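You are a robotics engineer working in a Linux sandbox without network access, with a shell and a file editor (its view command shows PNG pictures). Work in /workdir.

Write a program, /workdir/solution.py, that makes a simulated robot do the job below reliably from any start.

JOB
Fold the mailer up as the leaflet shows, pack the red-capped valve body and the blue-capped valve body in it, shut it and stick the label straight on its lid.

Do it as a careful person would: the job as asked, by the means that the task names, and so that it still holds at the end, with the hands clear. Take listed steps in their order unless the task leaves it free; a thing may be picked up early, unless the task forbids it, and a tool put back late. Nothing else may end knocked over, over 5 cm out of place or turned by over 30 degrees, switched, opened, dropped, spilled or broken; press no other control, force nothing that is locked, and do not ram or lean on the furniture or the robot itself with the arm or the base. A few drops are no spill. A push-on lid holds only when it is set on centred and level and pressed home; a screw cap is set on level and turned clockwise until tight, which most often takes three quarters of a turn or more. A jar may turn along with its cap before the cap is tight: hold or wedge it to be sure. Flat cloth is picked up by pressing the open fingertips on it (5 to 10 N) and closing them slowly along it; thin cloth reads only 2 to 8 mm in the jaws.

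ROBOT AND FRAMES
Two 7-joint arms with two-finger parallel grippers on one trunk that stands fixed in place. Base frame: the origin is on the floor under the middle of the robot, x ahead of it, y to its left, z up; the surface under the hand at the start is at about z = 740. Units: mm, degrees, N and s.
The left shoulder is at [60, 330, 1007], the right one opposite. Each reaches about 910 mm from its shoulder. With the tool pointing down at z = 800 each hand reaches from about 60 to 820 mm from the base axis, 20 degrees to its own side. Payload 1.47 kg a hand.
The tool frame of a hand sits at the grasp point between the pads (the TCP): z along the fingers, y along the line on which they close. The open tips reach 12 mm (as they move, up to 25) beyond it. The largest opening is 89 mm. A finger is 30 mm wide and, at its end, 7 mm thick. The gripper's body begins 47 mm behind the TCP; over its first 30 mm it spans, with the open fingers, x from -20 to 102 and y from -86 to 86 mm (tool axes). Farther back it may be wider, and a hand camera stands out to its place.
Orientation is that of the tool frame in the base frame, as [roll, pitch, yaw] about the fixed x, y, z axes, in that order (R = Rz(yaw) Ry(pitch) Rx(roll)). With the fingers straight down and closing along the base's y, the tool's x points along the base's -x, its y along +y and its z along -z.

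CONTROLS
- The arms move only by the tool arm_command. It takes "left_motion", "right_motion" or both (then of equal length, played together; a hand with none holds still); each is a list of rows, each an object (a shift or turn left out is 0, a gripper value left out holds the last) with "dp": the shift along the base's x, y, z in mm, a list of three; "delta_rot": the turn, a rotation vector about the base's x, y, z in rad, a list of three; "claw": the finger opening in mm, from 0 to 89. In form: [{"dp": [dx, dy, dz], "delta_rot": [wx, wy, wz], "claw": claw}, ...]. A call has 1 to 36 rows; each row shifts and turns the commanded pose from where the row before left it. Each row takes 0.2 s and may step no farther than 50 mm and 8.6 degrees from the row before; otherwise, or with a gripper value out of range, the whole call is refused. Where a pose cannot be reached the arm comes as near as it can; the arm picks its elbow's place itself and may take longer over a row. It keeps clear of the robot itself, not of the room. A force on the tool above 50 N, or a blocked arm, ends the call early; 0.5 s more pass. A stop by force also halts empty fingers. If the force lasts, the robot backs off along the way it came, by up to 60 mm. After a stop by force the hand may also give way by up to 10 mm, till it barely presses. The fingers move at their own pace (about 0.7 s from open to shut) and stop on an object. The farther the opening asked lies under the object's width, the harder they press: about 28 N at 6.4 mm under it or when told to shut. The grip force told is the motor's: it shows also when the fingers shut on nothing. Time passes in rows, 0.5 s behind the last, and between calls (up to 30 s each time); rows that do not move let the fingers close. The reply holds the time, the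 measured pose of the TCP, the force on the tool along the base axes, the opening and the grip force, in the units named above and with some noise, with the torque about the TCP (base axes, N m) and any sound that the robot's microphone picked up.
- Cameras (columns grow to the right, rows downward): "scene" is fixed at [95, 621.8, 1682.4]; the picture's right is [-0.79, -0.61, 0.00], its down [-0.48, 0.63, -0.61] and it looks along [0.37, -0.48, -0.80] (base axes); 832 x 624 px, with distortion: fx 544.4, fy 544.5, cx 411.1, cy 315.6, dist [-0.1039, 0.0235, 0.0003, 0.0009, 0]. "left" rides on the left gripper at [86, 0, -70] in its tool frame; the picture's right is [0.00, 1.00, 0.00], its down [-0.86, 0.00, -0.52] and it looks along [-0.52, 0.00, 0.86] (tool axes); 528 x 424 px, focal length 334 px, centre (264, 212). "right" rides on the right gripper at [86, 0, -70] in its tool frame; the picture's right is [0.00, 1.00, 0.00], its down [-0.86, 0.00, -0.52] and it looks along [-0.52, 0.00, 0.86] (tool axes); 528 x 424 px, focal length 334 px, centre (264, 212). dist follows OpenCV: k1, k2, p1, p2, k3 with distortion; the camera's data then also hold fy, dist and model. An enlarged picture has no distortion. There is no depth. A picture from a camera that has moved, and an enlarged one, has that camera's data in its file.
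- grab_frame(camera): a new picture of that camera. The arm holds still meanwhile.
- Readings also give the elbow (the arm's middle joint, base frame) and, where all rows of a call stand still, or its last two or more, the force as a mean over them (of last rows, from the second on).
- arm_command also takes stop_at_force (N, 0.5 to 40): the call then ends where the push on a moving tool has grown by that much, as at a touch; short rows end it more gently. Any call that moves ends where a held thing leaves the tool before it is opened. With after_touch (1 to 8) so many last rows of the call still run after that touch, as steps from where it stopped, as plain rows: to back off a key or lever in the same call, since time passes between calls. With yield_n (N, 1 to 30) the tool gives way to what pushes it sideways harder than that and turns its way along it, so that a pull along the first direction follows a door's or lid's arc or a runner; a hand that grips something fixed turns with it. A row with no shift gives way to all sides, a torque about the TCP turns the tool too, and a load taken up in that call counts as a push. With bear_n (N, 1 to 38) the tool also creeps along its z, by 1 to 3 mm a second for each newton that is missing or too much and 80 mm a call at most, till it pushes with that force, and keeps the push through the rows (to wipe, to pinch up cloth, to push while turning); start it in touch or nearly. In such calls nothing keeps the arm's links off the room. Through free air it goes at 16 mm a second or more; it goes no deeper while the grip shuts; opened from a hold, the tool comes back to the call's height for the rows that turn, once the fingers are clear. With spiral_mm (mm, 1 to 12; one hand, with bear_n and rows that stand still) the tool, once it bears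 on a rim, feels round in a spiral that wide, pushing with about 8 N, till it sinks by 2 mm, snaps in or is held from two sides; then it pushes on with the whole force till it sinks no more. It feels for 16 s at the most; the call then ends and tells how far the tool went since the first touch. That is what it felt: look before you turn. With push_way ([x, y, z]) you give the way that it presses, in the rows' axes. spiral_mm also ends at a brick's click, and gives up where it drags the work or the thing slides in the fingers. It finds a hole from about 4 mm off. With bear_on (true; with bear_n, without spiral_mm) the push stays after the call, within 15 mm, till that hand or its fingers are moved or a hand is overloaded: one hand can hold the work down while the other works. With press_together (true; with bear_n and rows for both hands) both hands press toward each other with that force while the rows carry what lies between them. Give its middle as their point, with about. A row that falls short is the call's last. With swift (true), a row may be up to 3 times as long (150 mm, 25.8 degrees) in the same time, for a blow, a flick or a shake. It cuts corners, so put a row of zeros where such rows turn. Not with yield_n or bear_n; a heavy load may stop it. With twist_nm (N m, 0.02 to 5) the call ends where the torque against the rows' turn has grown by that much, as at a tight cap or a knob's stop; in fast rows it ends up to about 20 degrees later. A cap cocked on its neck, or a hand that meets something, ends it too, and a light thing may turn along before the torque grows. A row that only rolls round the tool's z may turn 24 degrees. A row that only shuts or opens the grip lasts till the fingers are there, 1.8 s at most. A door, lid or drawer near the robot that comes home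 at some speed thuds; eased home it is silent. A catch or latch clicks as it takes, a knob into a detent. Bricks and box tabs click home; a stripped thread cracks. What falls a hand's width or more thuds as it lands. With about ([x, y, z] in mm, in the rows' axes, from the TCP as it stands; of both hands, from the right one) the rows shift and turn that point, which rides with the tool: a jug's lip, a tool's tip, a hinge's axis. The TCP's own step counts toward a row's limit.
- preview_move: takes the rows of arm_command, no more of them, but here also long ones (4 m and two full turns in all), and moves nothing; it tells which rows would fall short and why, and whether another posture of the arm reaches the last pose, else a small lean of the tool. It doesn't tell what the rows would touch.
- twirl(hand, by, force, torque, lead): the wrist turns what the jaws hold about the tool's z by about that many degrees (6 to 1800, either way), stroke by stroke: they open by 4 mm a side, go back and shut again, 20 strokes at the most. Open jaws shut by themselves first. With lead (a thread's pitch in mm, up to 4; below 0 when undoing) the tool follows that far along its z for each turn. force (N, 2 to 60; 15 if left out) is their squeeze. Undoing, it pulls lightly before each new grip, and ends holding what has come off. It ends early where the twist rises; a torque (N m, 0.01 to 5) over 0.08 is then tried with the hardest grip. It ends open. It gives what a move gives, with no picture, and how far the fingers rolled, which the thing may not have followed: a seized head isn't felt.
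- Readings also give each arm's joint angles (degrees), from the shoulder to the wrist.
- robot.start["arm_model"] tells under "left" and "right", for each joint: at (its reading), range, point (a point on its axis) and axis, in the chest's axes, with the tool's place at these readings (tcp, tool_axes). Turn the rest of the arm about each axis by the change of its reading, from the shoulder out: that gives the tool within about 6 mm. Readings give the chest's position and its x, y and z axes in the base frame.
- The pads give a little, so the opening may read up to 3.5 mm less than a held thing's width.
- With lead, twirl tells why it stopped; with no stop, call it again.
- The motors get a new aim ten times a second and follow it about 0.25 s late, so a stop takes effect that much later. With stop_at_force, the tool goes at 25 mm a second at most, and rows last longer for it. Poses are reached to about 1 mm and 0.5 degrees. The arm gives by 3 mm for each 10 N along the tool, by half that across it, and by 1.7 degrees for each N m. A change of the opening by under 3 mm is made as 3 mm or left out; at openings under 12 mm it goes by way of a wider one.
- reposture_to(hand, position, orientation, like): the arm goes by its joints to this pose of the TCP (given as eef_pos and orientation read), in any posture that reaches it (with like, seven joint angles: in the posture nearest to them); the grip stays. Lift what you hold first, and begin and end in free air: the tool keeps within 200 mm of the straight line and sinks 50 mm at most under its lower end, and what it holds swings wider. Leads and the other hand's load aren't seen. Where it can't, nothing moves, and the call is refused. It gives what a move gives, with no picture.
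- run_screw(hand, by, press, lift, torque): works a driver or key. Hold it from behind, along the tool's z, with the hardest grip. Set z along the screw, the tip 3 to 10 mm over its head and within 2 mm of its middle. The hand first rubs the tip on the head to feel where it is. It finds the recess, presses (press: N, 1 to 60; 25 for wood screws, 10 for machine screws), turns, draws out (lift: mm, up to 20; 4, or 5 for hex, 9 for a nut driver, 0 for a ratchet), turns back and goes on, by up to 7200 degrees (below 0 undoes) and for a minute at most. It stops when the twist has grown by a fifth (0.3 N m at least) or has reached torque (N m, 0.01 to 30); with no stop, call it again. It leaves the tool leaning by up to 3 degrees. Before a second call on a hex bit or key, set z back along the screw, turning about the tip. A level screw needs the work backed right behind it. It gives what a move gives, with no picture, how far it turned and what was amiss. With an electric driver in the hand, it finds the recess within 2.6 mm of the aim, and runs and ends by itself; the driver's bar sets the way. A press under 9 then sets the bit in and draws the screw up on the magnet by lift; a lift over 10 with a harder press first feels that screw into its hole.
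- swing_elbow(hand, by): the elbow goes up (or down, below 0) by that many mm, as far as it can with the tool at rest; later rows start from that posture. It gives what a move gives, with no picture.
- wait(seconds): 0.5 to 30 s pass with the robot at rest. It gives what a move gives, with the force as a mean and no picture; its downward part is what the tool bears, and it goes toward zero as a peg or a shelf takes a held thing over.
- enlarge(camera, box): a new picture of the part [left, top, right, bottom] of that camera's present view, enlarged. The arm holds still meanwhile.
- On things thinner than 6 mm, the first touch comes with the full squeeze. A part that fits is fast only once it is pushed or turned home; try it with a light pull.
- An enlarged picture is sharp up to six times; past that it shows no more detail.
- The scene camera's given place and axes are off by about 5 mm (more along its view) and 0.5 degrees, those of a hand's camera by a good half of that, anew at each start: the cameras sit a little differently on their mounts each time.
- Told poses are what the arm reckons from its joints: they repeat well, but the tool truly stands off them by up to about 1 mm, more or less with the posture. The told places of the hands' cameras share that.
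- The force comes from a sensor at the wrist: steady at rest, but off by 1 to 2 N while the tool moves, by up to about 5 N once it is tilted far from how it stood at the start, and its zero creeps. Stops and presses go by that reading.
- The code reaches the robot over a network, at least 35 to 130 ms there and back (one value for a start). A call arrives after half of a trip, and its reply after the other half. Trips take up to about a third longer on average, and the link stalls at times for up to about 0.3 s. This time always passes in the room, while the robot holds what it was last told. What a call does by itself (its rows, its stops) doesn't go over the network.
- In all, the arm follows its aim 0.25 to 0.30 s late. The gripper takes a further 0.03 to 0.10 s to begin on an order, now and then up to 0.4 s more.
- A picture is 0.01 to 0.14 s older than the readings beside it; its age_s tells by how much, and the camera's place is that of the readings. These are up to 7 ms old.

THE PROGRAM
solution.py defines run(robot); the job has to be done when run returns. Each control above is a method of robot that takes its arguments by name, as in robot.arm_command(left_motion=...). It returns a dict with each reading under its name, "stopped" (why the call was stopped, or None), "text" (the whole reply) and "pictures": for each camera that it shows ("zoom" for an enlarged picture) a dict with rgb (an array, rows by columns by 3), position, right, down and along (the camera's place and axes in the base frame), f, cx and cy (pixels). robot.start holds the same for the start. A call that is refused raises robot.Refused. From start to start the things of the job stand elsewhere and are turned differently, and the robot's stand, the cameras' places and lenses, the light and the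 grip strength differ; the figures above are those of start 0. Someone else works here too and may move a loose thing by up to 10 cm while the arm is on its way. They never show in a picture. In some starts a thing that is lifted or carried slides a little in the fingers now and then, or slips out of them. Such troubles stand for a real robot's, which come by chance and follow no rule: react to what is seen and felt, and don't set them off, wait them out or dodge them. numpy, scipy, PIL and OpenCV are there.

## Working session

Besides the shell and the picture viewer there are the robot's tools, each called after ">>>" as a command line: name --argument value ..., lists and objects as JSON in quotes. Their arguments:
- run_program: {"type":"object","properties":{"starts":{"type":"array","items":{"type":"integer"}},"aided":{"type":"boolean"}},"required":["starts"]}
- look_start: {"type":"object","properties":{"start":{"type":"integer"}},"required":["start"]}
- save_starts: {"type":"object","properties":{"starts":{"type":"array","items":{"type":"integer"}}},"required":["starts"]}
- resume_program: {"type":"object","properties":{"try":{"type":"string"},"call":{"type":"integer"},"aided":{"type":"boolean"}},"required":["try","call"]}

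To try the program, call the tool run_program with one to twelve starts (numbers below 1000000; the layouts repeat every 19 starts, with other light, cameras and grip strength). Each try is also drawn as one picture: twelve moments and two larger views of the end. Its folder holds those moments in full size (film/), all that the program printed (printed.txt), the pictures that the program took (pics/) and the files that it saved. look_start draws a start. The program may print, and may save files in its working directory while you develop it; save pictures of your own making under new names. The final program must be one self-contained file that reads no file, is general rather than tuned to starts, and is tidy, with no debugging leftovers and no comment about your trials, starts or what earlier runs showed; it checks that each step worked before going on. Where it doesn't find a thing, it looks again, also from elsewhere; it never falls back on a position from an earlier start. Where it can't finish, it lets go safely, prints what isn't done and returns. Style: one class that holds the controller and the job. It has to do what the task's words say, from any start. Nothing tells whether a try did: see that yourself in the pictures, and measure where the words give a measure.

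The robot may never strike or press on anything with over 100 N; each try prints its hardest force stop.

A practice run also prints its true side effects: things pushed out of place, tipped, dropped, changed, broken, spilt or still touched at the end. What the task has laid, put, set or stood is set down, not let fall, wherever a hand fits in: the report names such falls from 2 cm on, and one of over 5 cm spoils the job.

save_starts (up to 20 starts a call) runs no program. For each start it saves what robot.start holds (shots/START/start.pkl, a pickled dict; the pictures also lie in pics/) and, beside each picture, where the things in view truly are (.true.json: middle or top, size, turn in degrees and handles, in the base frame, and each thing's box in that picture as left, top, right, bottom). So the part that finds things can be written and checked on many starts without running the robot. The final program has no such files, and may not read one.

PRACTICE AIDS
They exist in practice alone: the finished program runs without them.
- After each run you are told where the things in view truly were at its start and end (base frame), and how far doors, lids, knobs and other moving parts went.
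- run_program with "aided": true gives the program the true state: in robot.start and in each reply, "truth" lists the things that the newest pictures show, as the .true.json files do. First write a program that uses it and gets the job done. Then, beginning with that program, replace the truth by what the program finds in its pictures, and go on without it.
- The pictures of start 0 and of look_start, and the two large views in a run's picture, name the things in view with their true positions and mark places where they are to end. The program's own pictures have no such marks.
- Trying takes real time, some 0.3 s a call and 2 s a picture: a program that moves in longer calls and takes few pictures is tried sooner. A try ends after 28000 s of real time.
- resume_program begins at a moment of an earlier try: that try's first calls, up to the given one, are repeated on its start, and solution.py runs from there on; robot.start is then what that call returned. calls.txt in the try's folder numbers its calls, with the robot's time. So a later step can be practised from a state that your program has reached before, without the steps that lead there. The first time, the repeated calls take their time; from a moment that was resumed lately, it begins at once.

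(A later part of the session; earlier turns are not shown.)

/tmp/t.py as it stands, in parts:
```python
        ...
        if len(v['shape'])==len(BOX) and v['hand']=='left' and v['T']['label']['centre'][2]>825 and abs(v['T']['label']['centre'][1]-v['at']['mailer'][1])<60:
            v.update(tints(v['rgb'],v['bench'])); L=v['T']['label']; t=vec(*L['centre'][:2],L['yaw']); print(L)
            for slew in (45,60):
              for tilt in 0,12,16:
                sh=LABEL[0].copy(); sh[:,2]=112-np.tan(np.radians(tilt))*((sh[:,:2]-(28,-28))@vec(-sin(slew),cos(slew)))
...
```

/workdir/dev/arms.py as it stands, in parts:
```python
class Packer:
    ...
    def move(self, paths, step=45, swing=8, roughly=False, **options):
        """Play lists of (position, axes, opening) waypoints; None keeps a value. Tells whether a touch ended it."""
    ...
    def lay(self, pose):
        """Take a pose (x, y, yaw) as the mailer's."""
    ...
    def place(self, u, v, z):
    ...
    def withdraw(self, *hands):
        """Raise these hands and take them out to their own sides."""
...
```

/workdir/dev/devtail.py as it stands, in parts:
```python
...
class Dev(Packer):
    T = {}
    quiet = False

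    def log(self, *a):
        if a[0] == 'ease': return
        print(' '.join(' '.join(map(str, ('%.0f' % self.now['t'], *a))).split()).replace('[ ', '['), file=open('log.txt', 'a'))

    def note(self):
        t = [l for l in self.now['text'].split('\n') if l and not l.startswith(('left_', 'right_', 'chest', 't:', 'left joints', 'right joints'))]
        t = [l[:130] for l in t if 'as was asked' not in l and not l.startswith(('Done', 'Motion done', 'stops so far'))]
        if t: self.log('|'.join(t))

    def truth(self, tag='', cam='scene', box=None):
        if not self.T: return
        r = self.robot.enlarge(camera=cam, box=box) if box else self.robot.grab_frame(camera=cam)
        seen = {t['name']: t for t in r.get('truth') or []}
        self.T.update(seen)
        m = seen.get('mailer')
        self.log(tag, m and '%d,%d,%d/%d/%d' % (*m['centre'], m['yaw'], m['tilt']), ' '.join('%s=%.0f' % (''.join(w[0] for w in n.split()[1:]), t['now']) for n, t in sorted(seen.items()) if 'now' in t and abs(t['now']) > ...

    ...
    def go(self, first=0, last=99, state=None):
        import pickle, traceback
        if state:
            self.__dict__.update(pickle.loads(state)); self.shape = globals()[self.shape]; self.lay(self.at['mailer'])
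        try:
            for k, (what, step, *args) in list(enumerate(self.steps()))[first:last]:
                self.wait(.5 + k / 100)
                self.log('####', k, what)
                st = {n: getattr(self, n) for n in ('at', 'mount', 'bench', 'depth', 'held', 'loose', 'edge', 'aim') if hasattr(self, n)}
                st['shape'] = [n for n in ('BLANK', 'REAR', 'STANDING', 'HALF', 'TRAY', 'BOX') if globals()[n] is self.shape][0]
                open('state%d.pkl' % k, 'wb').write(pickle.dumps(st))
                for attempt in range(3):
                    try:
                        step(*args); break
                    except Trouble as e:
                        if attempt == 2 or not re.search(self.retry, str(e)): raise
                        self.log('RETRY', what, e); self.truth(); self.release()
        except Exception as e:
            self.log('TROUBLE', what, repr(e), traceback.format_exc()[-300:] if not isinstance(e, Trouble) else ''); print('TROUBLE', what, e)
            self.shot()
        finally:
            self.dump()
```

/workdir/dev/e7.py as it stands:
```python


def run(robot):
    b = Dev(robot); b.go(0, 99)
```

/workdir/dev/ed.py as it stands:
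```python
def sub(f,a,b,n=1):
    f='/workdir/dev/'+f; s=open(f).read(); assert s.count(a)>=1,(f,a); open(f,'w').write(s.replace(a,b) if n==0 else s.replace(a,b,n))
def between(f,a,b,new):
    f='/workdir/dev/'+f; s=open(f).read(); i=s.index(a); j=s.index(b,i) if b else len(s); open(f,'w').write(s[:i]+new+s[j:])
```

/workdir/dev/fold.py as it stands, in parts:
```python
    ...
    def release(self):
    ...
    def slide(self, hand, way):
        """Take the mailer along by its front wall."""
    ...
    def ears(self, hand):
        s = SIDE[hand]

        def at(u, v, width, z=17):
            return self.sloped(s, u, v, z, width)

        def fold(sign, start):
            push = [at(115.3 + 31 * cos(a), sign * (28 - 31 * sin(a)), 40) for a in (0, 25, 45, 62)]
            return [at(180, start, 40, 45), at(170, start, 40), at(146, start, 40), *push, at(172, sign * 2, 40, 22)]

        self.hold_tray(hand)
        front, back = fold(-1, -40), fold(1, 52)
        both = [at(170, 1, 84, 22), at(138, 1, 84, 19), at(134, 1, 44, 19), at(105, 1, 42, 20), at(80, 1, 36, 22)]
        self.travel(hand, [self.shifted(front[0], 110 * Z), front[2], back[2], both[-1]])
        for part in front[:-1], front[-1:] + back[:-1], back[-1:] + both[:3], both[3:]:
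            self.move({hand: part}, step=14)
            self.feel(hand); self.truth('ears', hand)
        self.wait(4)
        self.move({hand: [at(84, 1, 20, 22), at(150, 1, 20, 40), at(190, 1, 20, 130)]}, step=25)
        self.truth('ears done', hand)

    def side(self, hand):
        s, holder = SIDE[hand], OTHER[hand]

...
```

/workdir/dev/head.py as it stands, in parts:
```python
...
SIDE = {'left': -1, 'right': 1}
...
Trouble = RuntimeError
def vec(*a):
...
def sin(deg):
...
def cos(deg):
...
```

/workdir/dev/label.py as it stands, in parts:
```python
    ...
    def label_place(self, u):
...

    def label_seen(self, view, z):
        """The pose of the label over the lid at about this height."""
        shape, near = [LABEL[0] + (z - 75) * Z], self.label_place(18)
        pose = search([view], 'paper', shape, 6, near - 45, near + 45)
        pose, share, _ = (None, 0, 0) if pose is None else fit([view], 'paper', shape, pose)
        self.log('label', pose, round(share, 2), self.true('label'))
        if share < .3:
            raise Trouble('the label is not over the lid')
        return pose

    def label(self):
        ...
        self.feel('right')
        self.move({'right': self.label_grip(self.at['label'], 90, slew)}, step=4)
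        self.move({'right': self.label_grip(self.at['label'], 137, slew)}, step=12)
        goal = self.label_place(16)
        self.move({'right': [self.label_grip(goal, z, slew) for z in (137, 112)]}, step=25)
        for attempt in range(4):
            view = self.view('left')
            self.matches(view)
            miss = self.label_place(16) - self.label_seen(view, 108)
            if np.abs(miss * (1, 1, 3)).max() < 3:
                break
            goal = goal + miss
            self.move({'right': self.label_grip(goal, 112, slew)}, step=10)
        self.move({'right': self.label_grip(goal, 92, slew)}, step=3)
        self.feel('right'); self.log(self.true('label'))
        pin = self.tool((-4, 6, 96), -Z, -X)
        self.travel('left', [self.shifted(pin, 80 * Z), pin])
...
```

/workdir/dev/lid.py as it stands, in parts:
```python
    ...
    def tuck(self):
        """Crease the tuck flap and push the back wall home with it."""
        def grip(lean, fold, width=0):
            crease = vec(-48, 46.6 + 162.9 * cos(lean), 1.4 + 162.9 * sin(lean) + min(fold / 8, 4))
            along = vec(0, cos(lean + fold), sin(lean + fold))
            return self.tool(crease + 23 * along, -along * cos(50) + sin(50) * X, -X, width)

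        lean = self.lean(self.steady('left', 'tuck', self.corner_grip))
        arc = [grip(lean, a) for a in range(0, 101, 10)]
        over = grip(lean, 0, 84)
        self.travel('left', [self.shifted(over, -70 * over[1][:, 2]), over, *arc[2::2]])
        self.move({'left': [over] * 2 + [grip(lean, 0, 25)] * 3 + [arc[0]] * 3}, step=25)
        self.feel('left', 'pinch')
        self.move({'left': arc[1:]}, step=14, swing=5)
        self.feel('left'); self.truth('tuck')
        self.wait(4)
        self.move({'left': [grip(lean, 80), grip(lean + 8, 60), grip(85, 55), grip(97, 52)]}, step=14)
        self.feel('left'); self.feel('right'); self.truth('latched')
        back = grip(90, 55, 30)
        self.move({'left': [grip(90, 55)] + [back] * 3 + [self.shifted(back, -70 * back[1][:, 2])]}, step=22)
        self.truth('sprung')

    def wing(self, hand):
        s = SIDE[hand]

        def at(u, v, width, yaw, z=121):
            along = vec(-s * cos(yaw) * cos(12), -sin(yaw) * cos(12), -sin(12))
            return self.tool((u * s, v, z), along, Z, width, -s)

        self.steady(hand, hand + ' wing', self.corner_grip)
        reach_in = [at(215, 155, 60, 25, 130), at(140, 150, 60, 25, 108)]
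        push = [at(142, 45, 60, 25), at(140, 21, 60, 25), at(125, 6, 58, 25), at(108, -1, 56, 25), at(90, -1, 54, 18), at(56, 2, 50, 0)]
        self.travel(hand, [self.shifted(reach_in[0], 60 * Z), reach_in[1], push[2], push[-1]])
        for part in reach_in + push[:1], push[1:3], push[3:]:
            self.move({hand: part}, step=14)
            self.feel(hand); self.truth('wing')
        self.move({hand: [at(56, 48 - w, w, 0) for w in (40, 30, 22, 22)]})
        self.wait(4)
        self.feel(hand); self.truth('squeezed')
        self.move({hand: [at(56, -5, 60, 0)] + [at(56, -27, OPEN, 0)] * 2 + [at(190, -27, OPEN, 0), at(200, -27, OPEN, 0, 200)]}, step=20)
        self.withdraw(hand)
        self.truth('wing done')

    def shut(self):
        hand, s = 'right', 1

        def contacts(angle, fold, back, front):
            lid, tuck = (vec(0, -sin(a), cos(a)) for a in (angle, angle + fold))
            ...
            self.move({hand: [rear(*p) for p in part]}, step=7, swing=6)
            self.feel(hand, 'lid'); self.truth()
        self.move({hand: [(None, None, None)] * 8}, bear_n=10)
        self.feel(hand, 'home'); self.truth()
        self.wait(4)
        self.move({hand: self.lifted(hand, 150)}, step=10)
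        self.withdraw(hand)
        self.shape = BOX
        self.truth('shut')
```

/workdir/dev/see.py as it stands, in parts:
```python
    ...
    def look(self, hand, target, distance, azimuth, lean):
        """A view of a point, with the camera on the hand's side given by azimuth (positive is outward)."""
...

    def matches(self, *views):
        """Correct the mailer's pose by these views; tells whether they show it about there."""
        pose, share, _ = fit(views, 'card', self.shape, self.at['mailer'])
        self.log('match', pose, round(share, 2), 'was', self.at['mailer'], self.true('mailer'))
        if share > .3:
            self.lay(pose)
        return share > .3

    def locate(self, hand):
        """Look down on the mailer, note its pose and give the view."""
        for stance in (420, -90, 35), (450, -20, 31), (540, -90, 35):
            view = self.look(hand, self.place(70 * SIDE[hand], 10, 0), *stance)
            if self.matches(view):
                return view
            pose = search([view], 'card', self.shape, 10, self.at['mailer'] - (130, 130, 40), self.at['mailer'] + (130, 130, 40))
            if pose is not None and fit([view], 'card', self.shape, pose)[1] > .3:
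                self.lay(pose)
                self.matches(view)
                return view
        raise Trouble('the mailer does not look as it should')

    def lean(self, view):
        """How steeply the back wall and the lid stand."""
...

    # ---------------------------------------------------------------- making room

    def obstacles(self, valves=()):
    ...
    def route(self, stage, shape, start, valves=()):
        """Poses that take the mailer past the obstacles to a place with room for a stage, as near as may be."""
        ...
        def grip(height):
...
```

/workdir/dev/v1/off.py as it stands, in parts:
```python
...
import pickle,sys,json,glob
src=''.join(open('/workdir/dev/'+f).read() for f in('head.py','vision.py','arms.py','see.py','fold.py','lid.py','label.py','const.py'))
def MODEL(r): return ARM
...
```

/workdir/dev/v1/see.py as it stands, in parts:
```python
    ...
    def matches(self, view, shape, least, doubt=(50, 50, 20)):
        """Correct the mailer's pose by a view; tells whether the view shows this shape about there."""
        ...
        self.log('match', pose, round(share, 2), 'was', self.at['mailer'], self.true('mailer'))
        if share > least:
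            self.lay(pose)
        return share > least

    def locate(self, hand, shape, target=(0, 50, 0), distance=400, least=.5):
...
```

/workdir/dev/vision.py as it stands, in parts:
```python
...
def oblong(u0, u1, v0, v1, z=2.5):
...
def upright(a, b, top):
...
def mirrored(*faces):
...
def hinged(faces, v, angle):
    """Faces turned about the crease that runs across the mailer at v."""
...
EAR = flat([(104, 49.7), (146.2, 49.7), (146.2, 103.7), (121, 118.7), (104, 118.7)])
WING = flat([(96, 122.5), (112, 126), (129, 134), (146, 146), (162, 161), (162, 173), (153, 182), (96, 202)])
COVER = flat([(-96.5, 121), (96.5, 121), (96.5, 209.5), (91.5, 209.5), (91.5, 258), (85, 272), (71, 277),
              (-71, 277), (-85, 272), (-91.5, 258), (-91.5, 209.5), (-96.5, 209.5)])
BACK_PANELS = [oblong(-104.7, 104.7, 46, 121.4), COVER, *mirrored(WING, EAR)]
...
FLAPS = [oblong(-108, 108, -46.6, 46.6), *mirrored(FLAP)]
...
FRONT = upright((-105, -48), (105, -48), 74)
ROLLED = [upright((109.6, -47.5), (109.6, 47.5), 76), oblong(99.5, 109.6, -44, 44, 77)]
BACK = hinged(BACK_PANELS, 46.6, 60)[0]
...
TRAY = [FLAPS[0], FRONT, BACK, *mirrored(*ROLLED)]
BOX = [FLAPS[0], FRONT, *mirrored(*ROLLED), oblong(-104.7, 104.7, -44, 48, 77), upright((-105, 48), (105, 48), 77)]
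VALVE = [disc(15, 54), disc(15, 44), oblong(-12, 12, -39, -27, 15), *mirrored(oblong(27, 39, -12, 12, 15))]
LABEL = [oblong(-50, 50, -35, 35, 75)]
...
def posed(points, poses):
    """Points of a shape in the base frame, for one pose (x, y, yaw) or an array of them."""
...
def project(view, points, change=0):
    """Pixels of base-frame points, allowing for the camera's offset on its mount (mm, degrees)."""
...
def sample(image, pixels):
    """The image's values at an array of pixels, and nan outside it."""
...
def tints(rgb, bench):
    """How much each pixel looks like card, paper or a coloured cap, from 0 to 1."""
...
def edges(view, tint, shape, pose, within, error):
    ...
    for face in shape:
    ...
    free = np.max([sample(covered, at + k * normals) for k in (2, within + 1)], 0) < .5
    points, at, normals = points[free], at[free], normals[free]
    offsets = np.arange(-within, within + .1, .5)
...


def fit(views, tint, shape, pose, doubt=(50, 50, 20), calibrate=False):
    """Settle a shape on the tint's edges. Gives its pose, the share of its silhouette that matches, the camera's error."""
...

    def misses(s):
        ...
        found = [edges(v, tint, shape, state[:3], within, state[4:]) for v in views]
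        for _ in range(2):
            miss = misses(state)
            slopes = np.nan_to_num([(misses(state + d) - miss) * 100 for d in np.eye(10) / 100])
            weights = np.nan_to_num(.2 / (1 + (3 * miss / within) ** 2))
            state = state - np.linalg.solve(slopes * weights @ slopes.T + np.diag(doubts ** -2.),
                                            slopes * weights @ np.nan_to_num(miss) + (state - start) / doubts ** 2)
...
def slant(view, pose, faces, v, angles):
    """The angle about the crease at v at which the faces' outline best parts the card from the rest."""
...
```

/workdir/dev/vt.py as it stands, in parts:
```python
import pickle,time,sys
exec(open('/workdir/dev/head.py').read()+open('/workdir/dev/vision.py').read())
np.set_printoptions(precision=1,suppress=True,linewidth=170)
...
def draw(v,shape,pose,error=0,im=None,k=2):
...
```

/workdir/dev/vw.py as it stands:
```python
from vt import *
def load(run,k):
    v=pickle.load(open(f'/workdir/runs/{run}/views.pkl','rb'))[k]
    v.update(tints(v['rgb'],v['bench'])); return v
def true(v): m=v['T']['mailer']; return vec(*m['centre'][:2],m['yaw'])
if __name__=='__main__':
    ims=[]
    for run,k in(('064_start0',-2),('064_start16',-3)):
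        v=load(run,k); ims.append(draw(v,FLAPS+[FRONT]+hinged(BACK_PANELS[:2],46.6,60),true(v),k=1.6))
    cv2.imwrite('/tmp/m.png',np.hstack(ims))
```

```bash
cd /workdir/dev && python3 - <<'E'
from ed import *
sub('vision.py',"""            weights = np.nan_to_num(.2 / (1 + (3 * miss / within) ** 2))
""","""            weights = np.nan_to_num(np.where(lofty, .004, .2) / (1 + (3 * miss / within) ** 2))
""")
sub('vision.py',"""        for _ in range(2):
            miss = misses(state)""","""        lofty = np.concatenate([points[:, 2] > 120 for points, _, _ in found])
        for _ in range(2):
            miss = misses(state)""")
E
cd .. && sed -i 's/for tilt in 0,12,16/for tilt in 20,22,24/' /tmp/t.py && dev/g /tmp/t.py | cut -c1-110
```

```text
t0 33  | tray [0.7 1.3 1. ] 0.31 | noback [1.5 1.6 1.6] 0.34 | lid [-0.6  1.3  0.1] 0.36
t0 34  | tray [ 0.2  1.2 -0.3] 0.32 | noback [ 0.3  1.2 -0.3] 0.36 | lid [ 0.2  1.4 -0.1] 0.45
t0 35  | tray [ 0.6 -1.3  0.6] 0.34 | noback [ 0.6 -1.3  0.6] 0.38 | lid [ 0.6 -1.3  0.6] 0.74
t0 36  | tray [ 0.6 -1.4  0.3] 0.32 | noback [ 0.7 -1.4  0.3] 0.37 | lid [ 0.9 -1.5  0. ] 0.71
t0 37  | tray [ 0.3 -1.7  0.3] 0.46 | noback [ 0.3 -1.7  0.3] 0.51 | lid [ 0.3 -1.8  0.2] 0.57
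{'name': 'label', 'centre': [459.0, 21.0, 837.0], 'size': [100.0, 70.0, 0.0], 'yaw': -88.0, 'tilt': 22, 'foot_
45 20 [ 0.5  0.9 -1.8] 0.77
45 22 [ 0.5  0.4 -1.6] 0.72
45 24 [ 0.6 -0.2 -1.5] 0.71
60 20 [ 0.2 -0.6 -1.9] 0.69
60 22 [ 0.2 -1.3 -1.8] 0.69
60 24 [ 0.1 -2.1 -1.8] 0.67
{'name': 'label', 'centre': [457.0, 18.0, 837.0], 'size': [100.0, 70.0, 0.0], 'yaw': -86.0, 'tilt': 22, 'foot_
45 20 [ 0.6  1.  -1.2] 0.74
45 22 [ 0.6  0.5 -1. ] 0.71
45 24 [ 0.6 -0.  -0.9] 0.68
60 20 [ 0.3 -0.5 -1.2] 0.64
60 22 [ 0.3 -1.3 -1.1] 0.66
60 24 [ 0.3 -1.9 -1. ] 0.64
t1 33  | tray [2.6 2.1 0.2] 0.30 | noback [3.2 2.3 0.7] 0.33 | lid [ 1.5  1.9 -0.5] 0.34
t1 34  | tray [ 1.6  1.7 -0.6] 0.31 | noback [ 1.7  1.7 -0.5] 0.34 | lid [ 1.7  1.7 -0.5] 0.33
t1 35  | tray [ 1.9  1.9 -0.5] 0.32 | noback [ 1.9  1.9 -0.5] 0.36 | lid [ 1.9  2.  -0.3] 0.49
t1 36  | tray [ 0.9 -0.1  0.1] 0.32 | noback [ 0.9 -0.1  0.1] 0.35 | lid [ 0.9 -0.   0.1] 0.71
t1 37  | tray [ 1.4 -0.1 -0.1] 0.34 | noback [ 1.4 -0.1 -0.1] 0.38 | lid [ 1.4 -0.3 -0.4] 0.43
t1 38  | tray [-0.  -0.6 -0.3] 0.44 | noback [-0.  -0.6 -0.3] 0.49 | lid [-0.  -0.6 -0.3] 0.54
{'name': 'label', 'centre': [491.0, 68.0, 837.0], 'size': [100.0, 70.0, 0.0], 'yaw': -86.0, 'tilt': 22, 'foot_
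45 20 [ 1.1  1.6 -1.3] 0.73
45 22 [ 1.1  1.1 -1.2] 0.69
45 24 [ 1.2  0.4 -1.2] 0.67
60 20 [ 0.7 -0.5 -1.9] 0.67
60 22 [ 0.7 -1.3 -1.8] 0.69
60 24 [ 0.7 -2.  -1.7] 0.67
t3 33  | tray [0.6 0.3 0.6] 0.31 | noback [0.6 0.3 0.6] 0.35 | lid [0.4 0.3 0.6] 0.70
t3 34  | tray [1.  1.1 0.1] 0.33 | noback [1.1 1.1 0.1] 0.36 | lid [1.2 1.2 0.3] 0.70
```

```bash
cd /workdir/dev && python3 - <<'E'
from ed import *
sub('vision.py',"np.where(lofty, .004, .2)",".2")
sub('vision.py',"""        lofty = np.concatenate([points[:, 2] > 120 for points, _, _ in found])
""","")
sub('vision.py',"""    points, at, normals = points[free], at[free], normals[free]""","""    free &= (points[:, 2] < 100) | (tint != 'card')  # The upright lid sways, so it only counts for what it hides.
    points, at, normals = points[free], at[free], normals[free]""")
E
cd .. && sed -i 's/for tilt in 20,22,24/for tilt in []/; s/; print(L)//' /tmp/t.py && dev/g /tmp/t.py | cut -c1-110
```

```text
t0 33  | tray [0.7 1.3 1. ] 0.31 | noback [1.5 1.6 1.6] 0.34 | lid [-0.6  1.3  0.1] 0.63
t0 34  | tray [ 0.2  1.2 -0.3] 0.32 | noback [ 0.3  1.2 -0.3] 0.36 | lid [ 0.1  1.3 -0.3] 0.68
t0 35  | tray [ 0.6 -1.3  0.6] 0.34 | noback [ 0.6 -1.3  0.6] 0.38 | lid [ 0.6 -1.3  0.6] 0.68
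t0 36  | tray [ 0.6 -1.4  0.3] 0.32 | noback [ 0.7 -1.4  0.3] 0.37 | lid [ 0.6 -1.5  0.2] 0.67
t0 37  | tray [ 0.3 -1.7  0.3] 0.46 | noback [ 0.3 -1.7  0.3] 0.51 | lid [ 0.3 -1.7  0.2] 0.96
t1 33  | tray [2.6 2.1 0.2] 0.30 | noback [3.2 2.3 0.7] 0.33 | lid [ 1.5  1.8 -0.5] 0.63
t1 34  | tray [ 1.6  1.7 -0.6] 0.31 | noback [ 1.7  1.7 -0.5] 0.34 | lid [ 1.7  1.7 -0.5] 0.67
t1 35  | tray [ 1.9  1.9 -0.5] 0.32 | noback [ 1.9  1.9 -0.5] 0.36 | lid [ 1.7  2.  -0.4] 0.62
t1 36  | tray [ 0.9 -0.1  0.1] 0.32 | noback [ 0.9 -0.1  0.1] 0.35 | lid [ 0.9 -0.1  0.1] 0.64
t1 37  | tray [ 1.4 -0.1 -0.1] 0.34 | noback [ 1.4 -0.1 -0.1] 0.38 | lid [ 1.4 -0.2 -0.2] 0.71
t1 38  | tray [-0.  -0.6 -0.3] 0.44 | noback [-0.  -0.6 -0.3] 0.49 | lid [-0.  -0.6 -0.2] 0.90
t3 33  | tray [0.6 0.3 0.6] 0.31 | noback [0.6 0.3 0.6] 0.35 | lid [0.5 0.3 0.6] 0.63
t3 34  | tray [1.  1.1 0.1] 0.33 | noback [1.1 1.1 0.1] 0.36 | lid [1.  1.1 0.1] 0.70
```

```bash
cd /workdir && cat > /tmp/t.py <<'E'
from vw import *
extra=hinged(BACK_PANELS[1:4],46.6,61)
for run in('066_start0','066_start1','066_start3'):
    V=pickle.load(open(f'/workdir/runs/{run}/views.pkl','rb'))
    for k,v in enumerate(V):
        n=len(v['shape'])
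        if 50<v['T'].get('mailer back wall',{}).get('now',0)<80 and (k<23 or k in(27,31,32)):
            v.update(tints(v['rgb'],v['bench'])); t=true(v); s=''
            if k==27: continue
            for sh in v['shape'],v['shape']+extra:
                p,share,_=fit([v],'card',sh,t+(3,-3,1)); s+=' | %s %.2f'%(p-t,share)
            print(run[-2:],k,n,s)
E
dev/g /tmp/t.py | cut -c1-110
```

```text
t0 16 5  | [-1.5 -0.8  0.4] 0.47 | [-1.2 -0.8  0.4] 0.58
t0 17 5  | [-0.5  0.2  0.6] 0.47 | [-0.2  0.2  0.5] 0.58
t0 18 5  | [-1.4 -0.1  0.8] 0.46 | [-1.4 -0.3  0.8] 0.61
t0 19 5  | [-0.3  1.1 -0.3] 0.46 | [-0.3  1.3 -0.3] 0.59
t0 20 5  | [-0.6  1.1 -0.6] 0.45 | [-0.6  1.7 -0.6] 0.60
t0 21 6  | [-0.3  1.6 -0.1] 0.45 | [-0.4  1.6 -0.2] 0.62
t0 22 6  | [-0.7 -1.7 -0. ] 0.56 | [-1.2 -1.7  0.1] 0.70
t0 31 7  | [ 0.2 -1.4  0.3] 0.63 | [-0.1 -1.3  0.1] 0.74
t0 32 7  | [0.  1.3 0.5] 0.47 | [-0.4  1.3  0.5] 0.61
t1 16 5  | [0.1 0.7 0.1] 0.45 | [0.3 0.7 0.1] 0.57
t1 17 5  | [0.5 0.2 0.4] 0.46 | [0.6 0.  0.3] 0.59
t1 18 5  | [0.2 0.2 0.2] 0.46 | [ 0.2 -0.6  0.2] 0.59
t1 19 5  | [0.3 0.6 0.4] 0.45 | [0.1 0.4 0.3] 0.53
t1 20 5  | [0.5 0.6 0.4] 0.47 | [0.2 1.  0.4] 0.58
t1 21 6  | [0.4 1.7 0.6] 0.45 | [-0.3  2.   1.2] 0.57
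t1 22 6  | [ 0.9 -1.8  0.4] 0.56 | [ 0.7 -1.8  0.5] 0.62
t1 31 7  | [ 0.8 -1.4 -0.4] 0.61 | [ 0.4 -1.4 -0.9] 0.73
t1 32 7  | [1.2 2.  0. ] 0.47 | [1.1 1.9 0.7] 0.54
t3 16 5  | [-0.1 -0.2  0.5] 0.48 | [ 0.1 -0.4  0.5] 0.60
t3 17 5  | [ 0.  -0.3  0.5] 0.47 | [ 0.1 -0.2  0.5] 0.57
t3 18 5  | [ 0.4 -0.8  0.6] 0.46 | [ 0.5 -0.8  0.5] 0.58
t3 19 5  | [-0.4  1.   0. ] 0.48 | [-0.3  1.1  0.1] 0.62
t3 20 5  | [-0.3  0.7 -0.2] 0.46 | [-0.3  0.7 -0.2] 0.50
t3 21 6  | [-0.1  1.1  0.8] 0.46 | [0.4 1.2 0.8] 0.63
t3 22 6  | [ 0.5 -0.6 -0.3] 0.56 | [ 1.  -0.5 -0.4] 0.67
t3 31 7  | [ 0.5 -1.5 -0.4] 0.62 | [ 0.8 -1.4 -0.1] 0.81
t3 32 7  | [0.2 1.2 0.4] 0.46 | [0.8 1.3 0.3] 0.61
```

```bash
cd /workdir/dev && cp *.py v1/ 2>/dev/null; python3 - <<'E'
from ed import *
sub('vision.py',"ROLLED = [upright((109.6, -47.5), (109.6, 47.5), 76), oblong(99.5, 109.6, -44, 44, 77)]","ROLLED = [upright((111, -47.5), (111, 47.5), 76), oblong(99.5, 111, -44, 44, 77)]")
sub('vision.py',"BOX = [FLAPS[0], FRONT, *mirrored(*ROLLED), oblong(-104.7, 104.7, -44, 48, 77), upright((-105, 48), (105, 48), 77)]",
"""WALLS = [FLAPS[0], FRONT, *mirrored(*ROLLED), upright((-105, 48), (105, 48), 77)]
AJAR = WALLS + hinged([COVER] + hinged([COVER[2:-1]], 209.5, 51), 46.6, 90)
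BOX = WALLS + [oblong(-104.7, 104.7, -44, 48, 77)]""")
sub('vision.py',"AJAR = WALLS + hinged([COVER] + hinged([COVER[2:-1]], 209.5, 51), 46.6, 90)","AJAR = WALLS + hinged([oblong(-96.5, 96.5, 121, 209.5)] + hinged([COVER[3:-1]], 209.5, 51), 46.6, 90)")
sub('see.py',"""        if share > .3:
            self.lay(pose)
        return share > .3
""","""        if share > least:
            self.lay(pose)
        return share > least
""")
sub('see.py',"def matches(self, *views):","def matches(self, *views, least=.35):")
sub('see.py',"fit([view], 'card', self.shape, pose)[1] > .3:","fit([view], 'card', self.shape, pose)[1] > .35:")
sub('see.py',"""    # ---------------------------------------------------------------- making room
""","""    def stand_out(self, hand, flaps):
        \"\"\"Whether one of these flaps on the right, or its twin on the hand's side, is still seen unfolded.\"\"\"
        s = SIDE[hand]
        view = self.look(hand, self.place(130 * s, 130, 0), 420, -90, 35)
        probes = [posed((flap + flap.mean(0)) / 2 * (s, 1, 1), self.at['mailer']) for flap in flaps]
        self.log('stand out', [np.nan_to_num(sample(view['card'], project(view, p))).mean().round(2) for p in probes])
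        return any(np.nan_to_num(sample(view['card'], project(view, p))).mean() > .7 for p in probes)

    # ---------------------------------------------------------------- making room
""")
sub('fold.py',"""        self.truth('ears done', hand)
""","""        self.truth('ears done', hand)
        if self.stand_out(hand, [upright((120, -48), (146, -48), 74) + 15 * Z, *hinged([EAR + 8 * X], 46.6, 60)]):
            raise Trouble('an ear still stands out')
""")
sub('lid.py',"""        self.truth('sprung')

""","""        self.truth('sprung')
        self.withdraw('left')
        if self.lean(self.locate('left')) < 80:
            raise Trouble('the back wall does not stay upright')

""")
sub('lid.py',"""        self.move({'left': [grip(90, 55)]""","""        self.shape = AJAR
        self.move({'left': [grip(90, 55)]""")
sub('lid.py',"""        self.truth('wing done')
""","""        self.truth('wing done')
        if self.stand_out(hand, hinged([WING + 15 * X], 46.6, 90)):
            raise Trouble('the wing still stands out')
        if hand == 'left':
            self.slide('right', self.route('tuck', AJAR, self.at['mailer']))
""")
sub('lid.py',"""        self.truth('shut')
""","""        self.truth('shut')
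        if not self.matches(self.locate(hand), least=.75):
            raise Trouble('the lid is not down')
""")
sub('label.py',"""    def label_seen(self, view, z):
        \"\"\"The pose of the label over the lid at about this height.\"\"\"
        shape, near = [LABEL[0] + (z - 75) * Z], self.label_place(18)
""","""    def label_seen(self, view, z, droop=(0, 0)):
        \"\"\"The pose of the label over the lid, with its held corner at a height and sloping down from there.\"\"\"
        shape, near = [LABEL[0] + np.outer(z - 75 - (LABEL[0][:, :2] - (28, -28)) @ droop, Z)], self.label_place(18)
""")
sub('label.py',"self.label_seen(view, 108)","self.label_seen(view, 112, .4 * vec(-sin(slew), cos(slew)))")
sub('devtail.py',"""        if not self.T: return
        r =""","""        if not self.T or not (self.verbose or tag == 'end' or box): return
        r =""")
sub('devtail.py',"    quiet = False\n","    quiet = False\n    verbose = False\n")
sub('devtail.py',"'TRAY', 'BOX')","'TRAY', 'AJAR', 'BOX')")
sub('devtail.py',"step(*args); break","step(*args); self.truth('end'); break")
sub('devtail.py',"self.log('RETRY', what, e); self.truth(); self.release()","self.log('RETRY', what, e); self.truth('end'); self.release()")
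E
cd .. && cat > /tmp/t.py <<'E'
from vw import *
ims=[]
v=load('066_start1',38); im=draw(v,AJAR,true(v),k=1); ims.append(im)
v=load('066_start1',17); im=draw(v,[upright((120, -48), (146, -48), 74) + 15 * Z, *hinged([EAR + 8 * X], 46.6, 60)],true(v),k=1); ims.append(im)
v=load('066_start1',36); im=draw(v,hinged([WING + 15 * X], 46.6, 90),true(v),k=1); ims.append(im)
cv2.imwrite('/tmp/m.png',np.hstack(ims))
for k in (32,33,35,36,38):
    v=load('066_start1',k); print(slant(v,true(v),BACK_PANELS[:4],46.6,range(0,101,2)),slant(v,true(v),BACK_PANELS[:2],46.6,range(0,101,2)))
E
dev/g /tmp/t.py
```

```text
62 62
90 82
90 90
88 90
86 88
```

View /tmp/m.png

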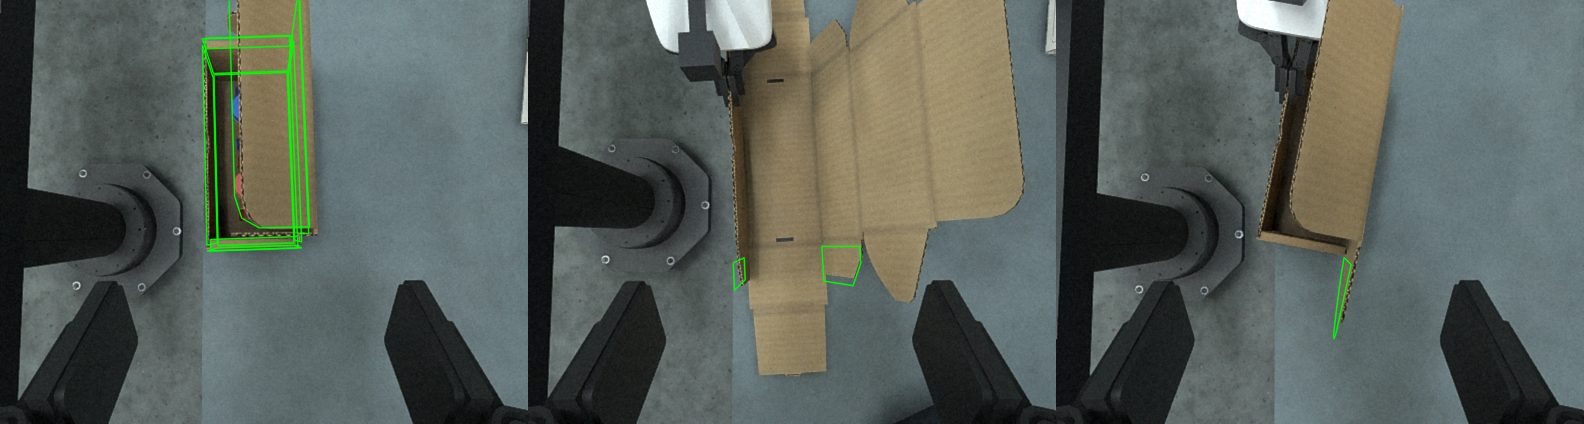

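```bash
cd /workdir/dev && python3 - <<'E'
from ed import *
sub('vision.py',"209.5, 51), 46.6, 90)","209.5, 51), 46.6, 88)")
E
cd .. && dev/b e7.py
```

```text
(no output)
```

>>> run_program --starts '[3,2,4,5]' --aided true

```text
start 3: the program ran to its end; ended at 663 s after 387 calls; force stops 1, the hardest at 50 N; side effects: fo label is still touched; fo box right side is still touched; fo box right roll is still touched; picture: runs/067_start3/film.png
truly, at the start (base frame, mm): mailer middle [357.0, 75.0, 741.0], turned -110.0 degrees; red-capped valve body middle [298.0, 304.0, 767.0], turned -41.0 degrees; mailer inside top [361.0, 73.0, 743.0], turned -110.0 degrees; blue-capped valve body middle [402.0, 527.0, 767.0], turned -66.0 degrees; label middle [441.0, -243.0, 815.0], turned -108.0 degrees; mailer lid middle [514.0, 18.0, 741.0], turned to -0.0 degrees (shut 90.0, open 0.0); mailer right lid wing middle [469.0, -98.0, 741.0], turned to 0.0 degrees (shut 90.0, open 0.0); mailer back wall middle [437.0, 46.0, 741.0], turned to -0.0 degrees (shut 90.0, open 0.0); mailer right back ear middle [392.0, -71.0, 741.0], turned to 0.0 degrees (shut 90.0, open 0.0); mailer tuck flap middle [588.0, -10.0, 741.0], turned to -0.0 degrees (shut 90.0, open 0.0); mailer right outer wall middle [307.0, -62.0, 741.0], turned to -0.0 degrees (shut 90.0, open 0.0); leaflet middle [695.0, 448.0, 873.0], turned -94.0 degrees; mailer right wall top middle [293.0, -101.0, 741.0], turned to 0.0 degrees (shut 90.0, open 0.0); mailer left lid wing middle [555.0, 135.0, 741.0], turned to 0.0 degrees (shut 90.0, open 0.0); mailer left back ear middle [478.0, 164.0, 741.0], turned to 0.0 degrees (shut 90.0, open 0.0); label feeder middle [487.0,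 -257.0, 777.0], turned -108.0 degrees
truly, at the end (base frame, mm): mailer middle [461.0, 133.0, 741.0], turned -91.0 degrees; label middle [462.0, 120.0, 837.0], turned -91.0 degrees; mailer right wall top middle [459.0, 29.0, 817.0], turned to 84.2 degrees (shut 90.0, open 0.0); mailer lid middle [462.0, 133.0, 815.0], turned to 91.3 degrees (shut 90.0, open 0.0); mailer right lid wing middle [462.0, 37.0, 788.0], turned to 91.1 degrees (shut 90.0, open 0.0); mailer right inner wall middle [459.0, 32.0, 781.0], turned to 95.2 degrees (shut 90.0, open 0.0); mailer right outer wall middle [459.0, 25.0, 779.0], turned to 90.3 degrees (shut 90.0, open 0.0); mailer tuck flap middle [417.0, 134.0, 779.0], turned to 88.4 degrees (shut 90.0, open 0.0); mailer front wall middle [414.0, 134.0, 779.0], turned to 89.3 degrees (shut 90.0, open 0.0); mailer back wall middle [507.0, 132.0, 779.0], turned to 91.0 degrees (shut 90.0, open 0.0); mailer left wall top middle [463.0, 238.0, 817.0], turned to 83.1 degrees (shut 90.0, open 0.0); mailer left lid wing middle [466.0, 229.0, 788.0], turned to 92.0 degrees (shut 90.0, open 0.0); mailer left inner wall middle [463.0, 235.0, 781.0], turned to 96.3 degrees (shut 90.0, open 0.0); mailer left front ear middle [437.0, 239.0, 778.0], turned to 89.4 degrees (shut 90.0, open 0.0); mailer left outer wall middle [464.0, 242.0, 779.0], turned to 89.7 degrees (shut 90.0, open 0.0); label feeder middle [487.0, -257.0, 777.0], turned -108.0 degrees
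truly, parts that move: mailer lid turns from 90 (shut) to 0 (open) degrees: -0 at the start, -1.9 to 91.5 on the way, 91.3 at the end; mailer right lid wing turns from 90 (shut) to 0 (open) degrees: 0 at the start, 0 to 157.3 on the way, 91.1 at the end; mailer back wall turns from 90 (shut) to 0 (open) degrees: -0 at the start, -0 to 126.2 on the way, 91 at the end; mailer right back ear turns from 90 (shut) to 0 (open) degrees: 0 at the start, 0 to 134.3 on the way, 89.4 at the end; mailer tuck flap turns from 90 (shut) to 0 (open) degrees: -0 at the start, -0 to 116.5 on the way, 88.4 at the end; mailer right outer wall turns from 90 (shut) to 0 (open) degrees: -0 at the start, -0.2 to 90.5 on the way, 90.3 at the end; mailer right wall top turns from 90 (shut) to 0 (open) degrees: 0 at the start, 0 to 100.6 on the way, 84.2 at the end; mailer left lid wing turns from 90 (shut) to 0 (open) degrees: 0 at the start, 0 to 158.5 on the way, 92 at the end
TROUBLE sticking the label on a hand meets something

start 2: the program ran to its end; ended at 696 s after 415 calls; force stops 0; side effects: none; picture: runs/067_start2/film.png
truly, at the start (base frame, mm): mailer middle [375.0, -112.0, 741.0], turned -126.0 degrees; red-capped valve body middle [325.0, 251.0, 767.0], turned -172.0 degrees; mailer inside top [379.0, -114.0, 743.0], turned -126.0 degrees; blue-capped valve body middle [427.0, 250.0, 767.0], turned -104.0 degrees; label middle [440.0, -474.0, 815.0], turned -66.0 degrees; label feeder middle [483.0, -454.0, 777.0], turned -66.0 degrees; mailer tuck flap middle [574.0, -256.0, 741.0], turned to -0.0 degrees (shut 90.0, open 0.0); mailer left inner wall middle [508.0, 72.0, 741.0], turned to 0.0 degrees (shut 90.0, open 0.0); mailer left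 wall top middle [485.0, 40.0, 741.0], turned to 0.0 degrees (shut 90.0, open 0.0); mailer right lid wing middle [436.0, -309.0, 741.0], turned to 0.0 degrees (shut 90.0, open 0.0); mailer left outer wall middle [461.0, 7.0, 741.0], turned to -0.0 degrees (shut 90.0, open 0.0); mailer left front ear middle [382.0, 38.0, 741.0], turned to -0.0 degrees (shut 90.0, open 0.0); mailer lid middle [510.0, -209.0, 741.0], turned to -0.0 degrees (shut 90.0, open 0.0); mailer left back ear middle [516.0, -59.0, 741.0], turned to 0.0 degrees (shut 90.0, open 0.0); mailer right back ear middle [369.0, -262.0, 741.0], turned to 0.0 degrees (shut 90.0, open 0.0); mailer back wall middle [444.0, -161.0, 741.0], turned to -0.0 degrees (shut 90.0, open 0.0)
truly, at the end (base frame, mm): mailer middle [460.0, -14.0, 741.0], turned -88.0 degrees; label middle [460.0, -27.0, 817.0], turned -87.0 degrees; mailer right wall top middle [464.0, -119.0, 817.0], turned to 83.1 degrees (shut 90.0, open 0.0); mailer left wall top middle [455.0, 92.0, 817.0], turned to 83.6 degrees (shut 90.0, open 0.0); leaflet middle [689.0, 307.0, 873.0], turned -84.0 degrees; label feeder middle [483.0, -454.0, 777.0], turned -66.0 degrees; mailer right lid wing middle [467.0, -110.0, 788.0], turned to 90.2 degrees (shut 90.0, open 0.0); mailer right outer wall middle [464.0, -122.0, 779.0], turned to 89.7 degrees (shut 90.0, open 0.0); mailer right inner wall middle [464.0, -115.0, 781.0], turned to 96.3 degrees (shut 90.0, open 0.0); mailer left outer wall middle [455.0, 95.0, 779.0], turned to 89.7 degrees (shut 90.0, open 0.0); mailer left lid wing middle [459.0, 83.0, 788.0], turned to 91.8 degrees (shut 90.0, open 0.0); mailer left inner wall middle [456.0, 88.0, 781.0], turned to 95.8 degrees (shut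 90.0, open 0.0); mailer lid middle [460.0, -14.0, 815.0], turned to 91.5 degrees (shut 90.0, open 0.0); mailer front wall middle [413.0, -15.0, 779.0], turned to 89.6 degrees (shut 90.0, open 0.0); mailer tuck flap middle [416.0, -15.0, 779.0], turned to 88.2 degrees (shut 90.0, open 0.0); mailer back wall middle [506.0, -12.0, 779.0], turned to 90.8 degrees (shut 90.0, open 0.0)
truly, parts that move: mailer tuck flap turns from 90 (shut) to 0 (open) degrees: -0 at the start, -0 to 117.2 on the way, 88.2 at the end; mailer left inner wall turns from 90 (shut) to 0 (open) degrees: 0 at the start, 0 to 109.5 on the way, 95.8 at the end; mailer left wall top turns from 90 (shut) to 0 (open) degrees: 0 at the start, 0 to 100.4 on the way, 83.6 at the end; mailer right lid wing turns from 90 (shut) to 0 (open) degrees: 0 at the start, 0 to 160.3 on the way, 90.2 at the end; mailer left outer wall turns from 90 (shut) to 0 (open) degrees: -0 at the start, -0.1 to 90.4 on the way, 89.7 at the end; mailer left front ear turns from 90 (shut) to 0 (open) degrees: -0 at the start, -0 to 148.4 on the way, 89.4 at the end; mailer lid turns from 90 (shut) to 0 (open) degrees: -0 at the start, -2 to 91.5 on the way, 91.5 at the end; mailer left back ear turns from 90 (shut) to 0 (open) degrees: 0 at the start, 0 to 135.2 on the way, 89.4 at the end

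start 4: the program ran to its end; ended at 277 s after 169 calls; force stops 1, the hardest at 59 N; side effects: fo box front is still touched; fo box left inner is still touched; picture: runs/067_start4/film.png
truly, at the start (base frame, mm): mailer middle [360.0, -16.0, 741.0], turned -103.0 degrees; red-capped valve body middle [320.0, 342.0, 767.0], turned 66.0 degrees; mailer inside top [364.0, -17.0, 743.0], turned -103.0 degrees; blue-capped valve body middle [525.0, 424.0, 767.0], turned 106.0 degrees; label middle [468.0, -425.0, 815.0], turned -55.0 degrees; mailer right back ear middle [413.0, -157.0, 741.0], turned to 0.0 degrees (shut 90.0, open 0.0); mailer right lid wing middle [494.0, -173.0, 741.0], turned to 0.0 degrees (shut 90.0, open 0.0); mailer left inner wall middle [409.0, 205.0, 741.0], turned to 0.0 degrees (shut 90.0, open 0.0); mailer back wall middle [442.0, -35.0, 741.0], turned to -0.0 degrees (shut 90.0, open 0.0); mailer right outer wall middle [328.0, -159.0, 741.0], turned to -0.0 degrees (shut 90.0, open 0.0); mailer lid middle [523.0, -53.0, 741.0], turned to -0.0 degrees (shut 90.0, open 0.0); mailer right wall top middle [320.0, -199.0, 741.0], turned to 0.0 degrees (shut 90.0, open 0.0); mailer left wall top middle [401.0, 166.0, 741.0], turned to 0.0 degrees (shut 90.0, open 0.0); mailer right inner wall middle [311.0, -238.0, 741.0], turned to 0.0 degrees (shut 90.0, open 0.0); mailer tuck flap middle [600.0, -70.0, 741.0], turned to -0.0 degrees (shut 90.0, open 0.0); mailer left outer wall middle [392.0, 126.0, 741.0], turned to -0.0 degrees (shut 90.0, open 0.0)
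truly, at the end (base frame, mm): mailer middle [434.0, 8.0, 741.0], turned -97.0 degrees; red-capped valve body middle [314.0, 388.0, 767.0], turned 66.0 degrees; mailer inside top [438.0, 8.0, 743.0], turned -97.0 degrees; blue-capped valve body middle [525.0, 424.0, 767.0], turned 106.0 degrees; label middle [468.0, -425.0, 815.0], turned -55.0 degrees; mailer left wall top middle [448.0, 112.0, 816.0], turned to 92.4 degrees (shut 90.0, open 0.0); mailer right front ear middle [394.0, -93.0, 778.0], turned to 87.3 degrees (shut 90.0, open 0.0); mailer left inner wall middle [443.0, 72.0, 813.0], turned to 2.4 degrees (shut 90.0, open 0.0); mailer left outer wall middle [448.0, 116.0, 779.0], turned to 90.4 degrees (shut 90.0, open 0.0); mailer left front ear middle [421.0, 115.0, 778.0], turned to 91.4 degrees (shut 90.0, open 0.0); mailer front wall middle [388.0, 14.0, 779.0], turned to 89.0 degrees (shut 90.0, open 0.0); mailer left back ear middle [495.0, 106.0, 783.0], turned to 90.1 degrees (shut 90.0, open 0.0); mailer right outer wall middle [416.0, -135.0, 753.0], turned to 18.5 degrees (shut 90.0, open 0.0); mailer right back ear middle [468.0, -107.0, 782.0], turned to 76.2 degrees (shut 90.0, open 0.0); mailer left lid wing middle [558.0, 117.0, 842.0], turned to 0.1 degrees (shut 90.0, open 0.0); mailer right wall top middle [411.0, -173.0, 766.0], turned to 0.2 degrees (shut 90.0, open 0.0)
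truly, parts that move: mailer right back ear turns from 90 (shut) to 0 (open) degrees: 0 at the start, 0 to 132.7 on the way, 76.2 at the end; mailer right lid wing turns from 90 (shut) to 0 (open) degrees: 0 at the start, 0 to 0.1 on the way, 0.1 at the end; mailer left inner wall turns from 90 (shut) to 0 (open) degrees: 0 at the start, -0.1 to 4 on the way, 2.4 at the end; mailer back wall turns from 90 (shut) to 0 (open) degrees: -0 at the start, -0 to 125.4 on the way, 58.6 at the end; mailer right outer wall turns from 90 (shut) to 0 (open) degrees: -0 at the start, -0.6 to 42.2 on the way, 18.5 at the end; mailer lid turns from 90 (shut) to 0 (open) degrees: -0 at the start, -0.1 to 0.2 on the way, -0.1 at the end; mailer right wall top turns from 90 (shut) to 0 (open) degrees: 0 at the start, -0.1 to 0.2 on the way, 0.2 at the end; mailer left wall top turns from 90 (shut) to 0 (open) degrees: 0 at the start, -0.1 to 93 on the way, 92.4 at the end
TROUBLE rolling the left side over a hand meets something

start 5: the program ran to its end; ended at 614 s after 368 calls; force stops 0; side effects: none; picture: runs/067_start5/film.png
truly, at the start (base frame, mm): mailer middle [356.0, 68.0, 741.0], turned -89.0 degrees; red-capped valve body middle [571.0, 237.0, 767.0], turned -21.0 degrees; mailer inside top [360.0, 68.0, 743.0], turned -89.0 degrees; blue-capped valve body middle [387.0, 412.0, 767.0], turned 19.0 degrees; label middle [602.0, -321.0, 815.0], turned -58.0 degrees; mailer right back ear middle [440.0, -56.0, 741.0], turned to 0.0 degrees (shut 90.0, open 0.0); mailer right lid wing middle [523.0, -53.0, 741.0], turned to 0.0 degrees (shut 90.0, open 0.0); mailer right outer wall middle [358.0, -78.0, 741.0], turned to -0.0 degrees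 (shut 90.0, open 0.0); mailer right wall top middle [359.0, -119.0, 741.0], turned to 0.0 degrees (shut 90.0, open 0.0); mailer back wall middle [440.0, 69.0, 741.0], turned to -0.0 degrees (shut 90.0, open 0.0); mailer lid middle [522.0, 71.0, 741.0], turned to -0.0 degrees (shut 90.0, open 0.0); mailer right inner wall middle [360.0, -159.0, 741.0], turned to 0.0 degrees (shut 90.0, open 0.0); mailer left back ear middle [436.0, 195.0, 741.0], turned to 0.0 degrees (shut 90.0, open 0.0); mailer left outer wall middle [353.0, 214.0, 741.0], turned to -0.0 degrees (shut 90.0, open 0.0); mailer right front ear middle [276.0, -59.0, 741.0], turned to -0.0 degrees (shut 90.0, open 0.0); mailer left wall top middle [353.0, 255.0, 741.0], turned to 0.0 degrees (shut 90.0, open 0.0)
truly, at the end (base frame, mm): mailer middle [458.0, 116.0, 741.0], turned -88.0 degrees; blue-capped valve body middle [464.0, 159.0, 770.0], turned 96.0 degrees; mailer right wall top middle [461.0, 11.0, 817.0], turned to 82.3 degrees (shut 90.0, open 0.0); mailer left wall top middle [456.0, 221.0, 817.0], turned to 82.8 degrees (shut 90.0, open 0.0); mailer right lid wing middle [464.0, 21.0, 788.0], turned to 92.5 degrees (shut 90.0, open 0.0); mailer lid middle [459.0, 116.0, 815.0], turned to 91.5 degrees (shut 90.0, open 0.0); mailer right inner wall middle [461.0, 15.0, 781.0], turned to 97.1 degrees (shut 90.0, open 0.0); mailer right outer wall middle [461.0, 8.0, 779.0], turned to 89.7 degrees (shut 90.0, open 0.0); mailer right front ear middle [435.0, 10.0, 778.0], turned to 89.4 degrees (shut 90.0, open 0.0); mailer left lid wing middle [459.0, 212.0, 788.0], turned to 91.7 degrees (shut 90.0, open 0.0); mailer left front ear middle [429.0, 221.0, 778.0], turned to 89.4 degrees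 (shut 90.0, open 0.0); mailer left outer wall middle [456.0, 225.0, 779.0], turned to 89.7 degrees (shut 90.0, open 0.0); mailer left inner wall middle [456.0, 218.0, 781.0], turned to 96.6 degrees (shut 90.0, open 0.0); mailer back wall middle [504.0, 117.0, 779.0], turned to 91.0 degrees (shut 90.0, open 0.0); mailer tuck flap middle [415.0, 115.0, 778.0], turned to 88.2 degrees (shut 90.0, open 0.0); mailer front wall middle [412.0, 115.0, 779.0], turned to 89.3 degrees (shut 90.0, open 0.0)
truly, parts that move: mailer right back ear turns from 90 (shut) to 0 (open) degrees: 0 at the start, 0 to 131.4 on the way, 89.4 at the end; mailer right lid wing turns from 90 (shut) to 0 (open) degrees: 0 at the start, 0 to 159.9 on the way, 92.5 at the end; mailer right outer wall turns from 90 (shut) to 0 (open) degrees: -0 at the start, -0.5 to 90 on the way, 89.7 at the end; mailer right wall top turns from 90 (shut) to 0 (open) degrees: 0 at the start, -0.1 to 98.7 on the way, 82.3 at the end; mailer back wall turns from 90 (shut) to 0 (open) degrees: -0 at the start, -0 to 125.4 on the way, 91 at the end; mailer lid turns from 90 (shut) to 0 (open) degrees: -0 at the start, -1.2 to 91.5 on the way, 91.5 at the end; mailer right inner wall turns from 90 (shut) to 0 (open) degrees: 0 at the start, -0.1 to 109.6 on the way, 97.1 at the end; mailer left back ear turns from 90 (shut) to 0 (open) degrees: 0 at the start, 0 to 133.8 on the way, 89.4 at the end
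TROUBLE shutting the lid the lid is not down
```

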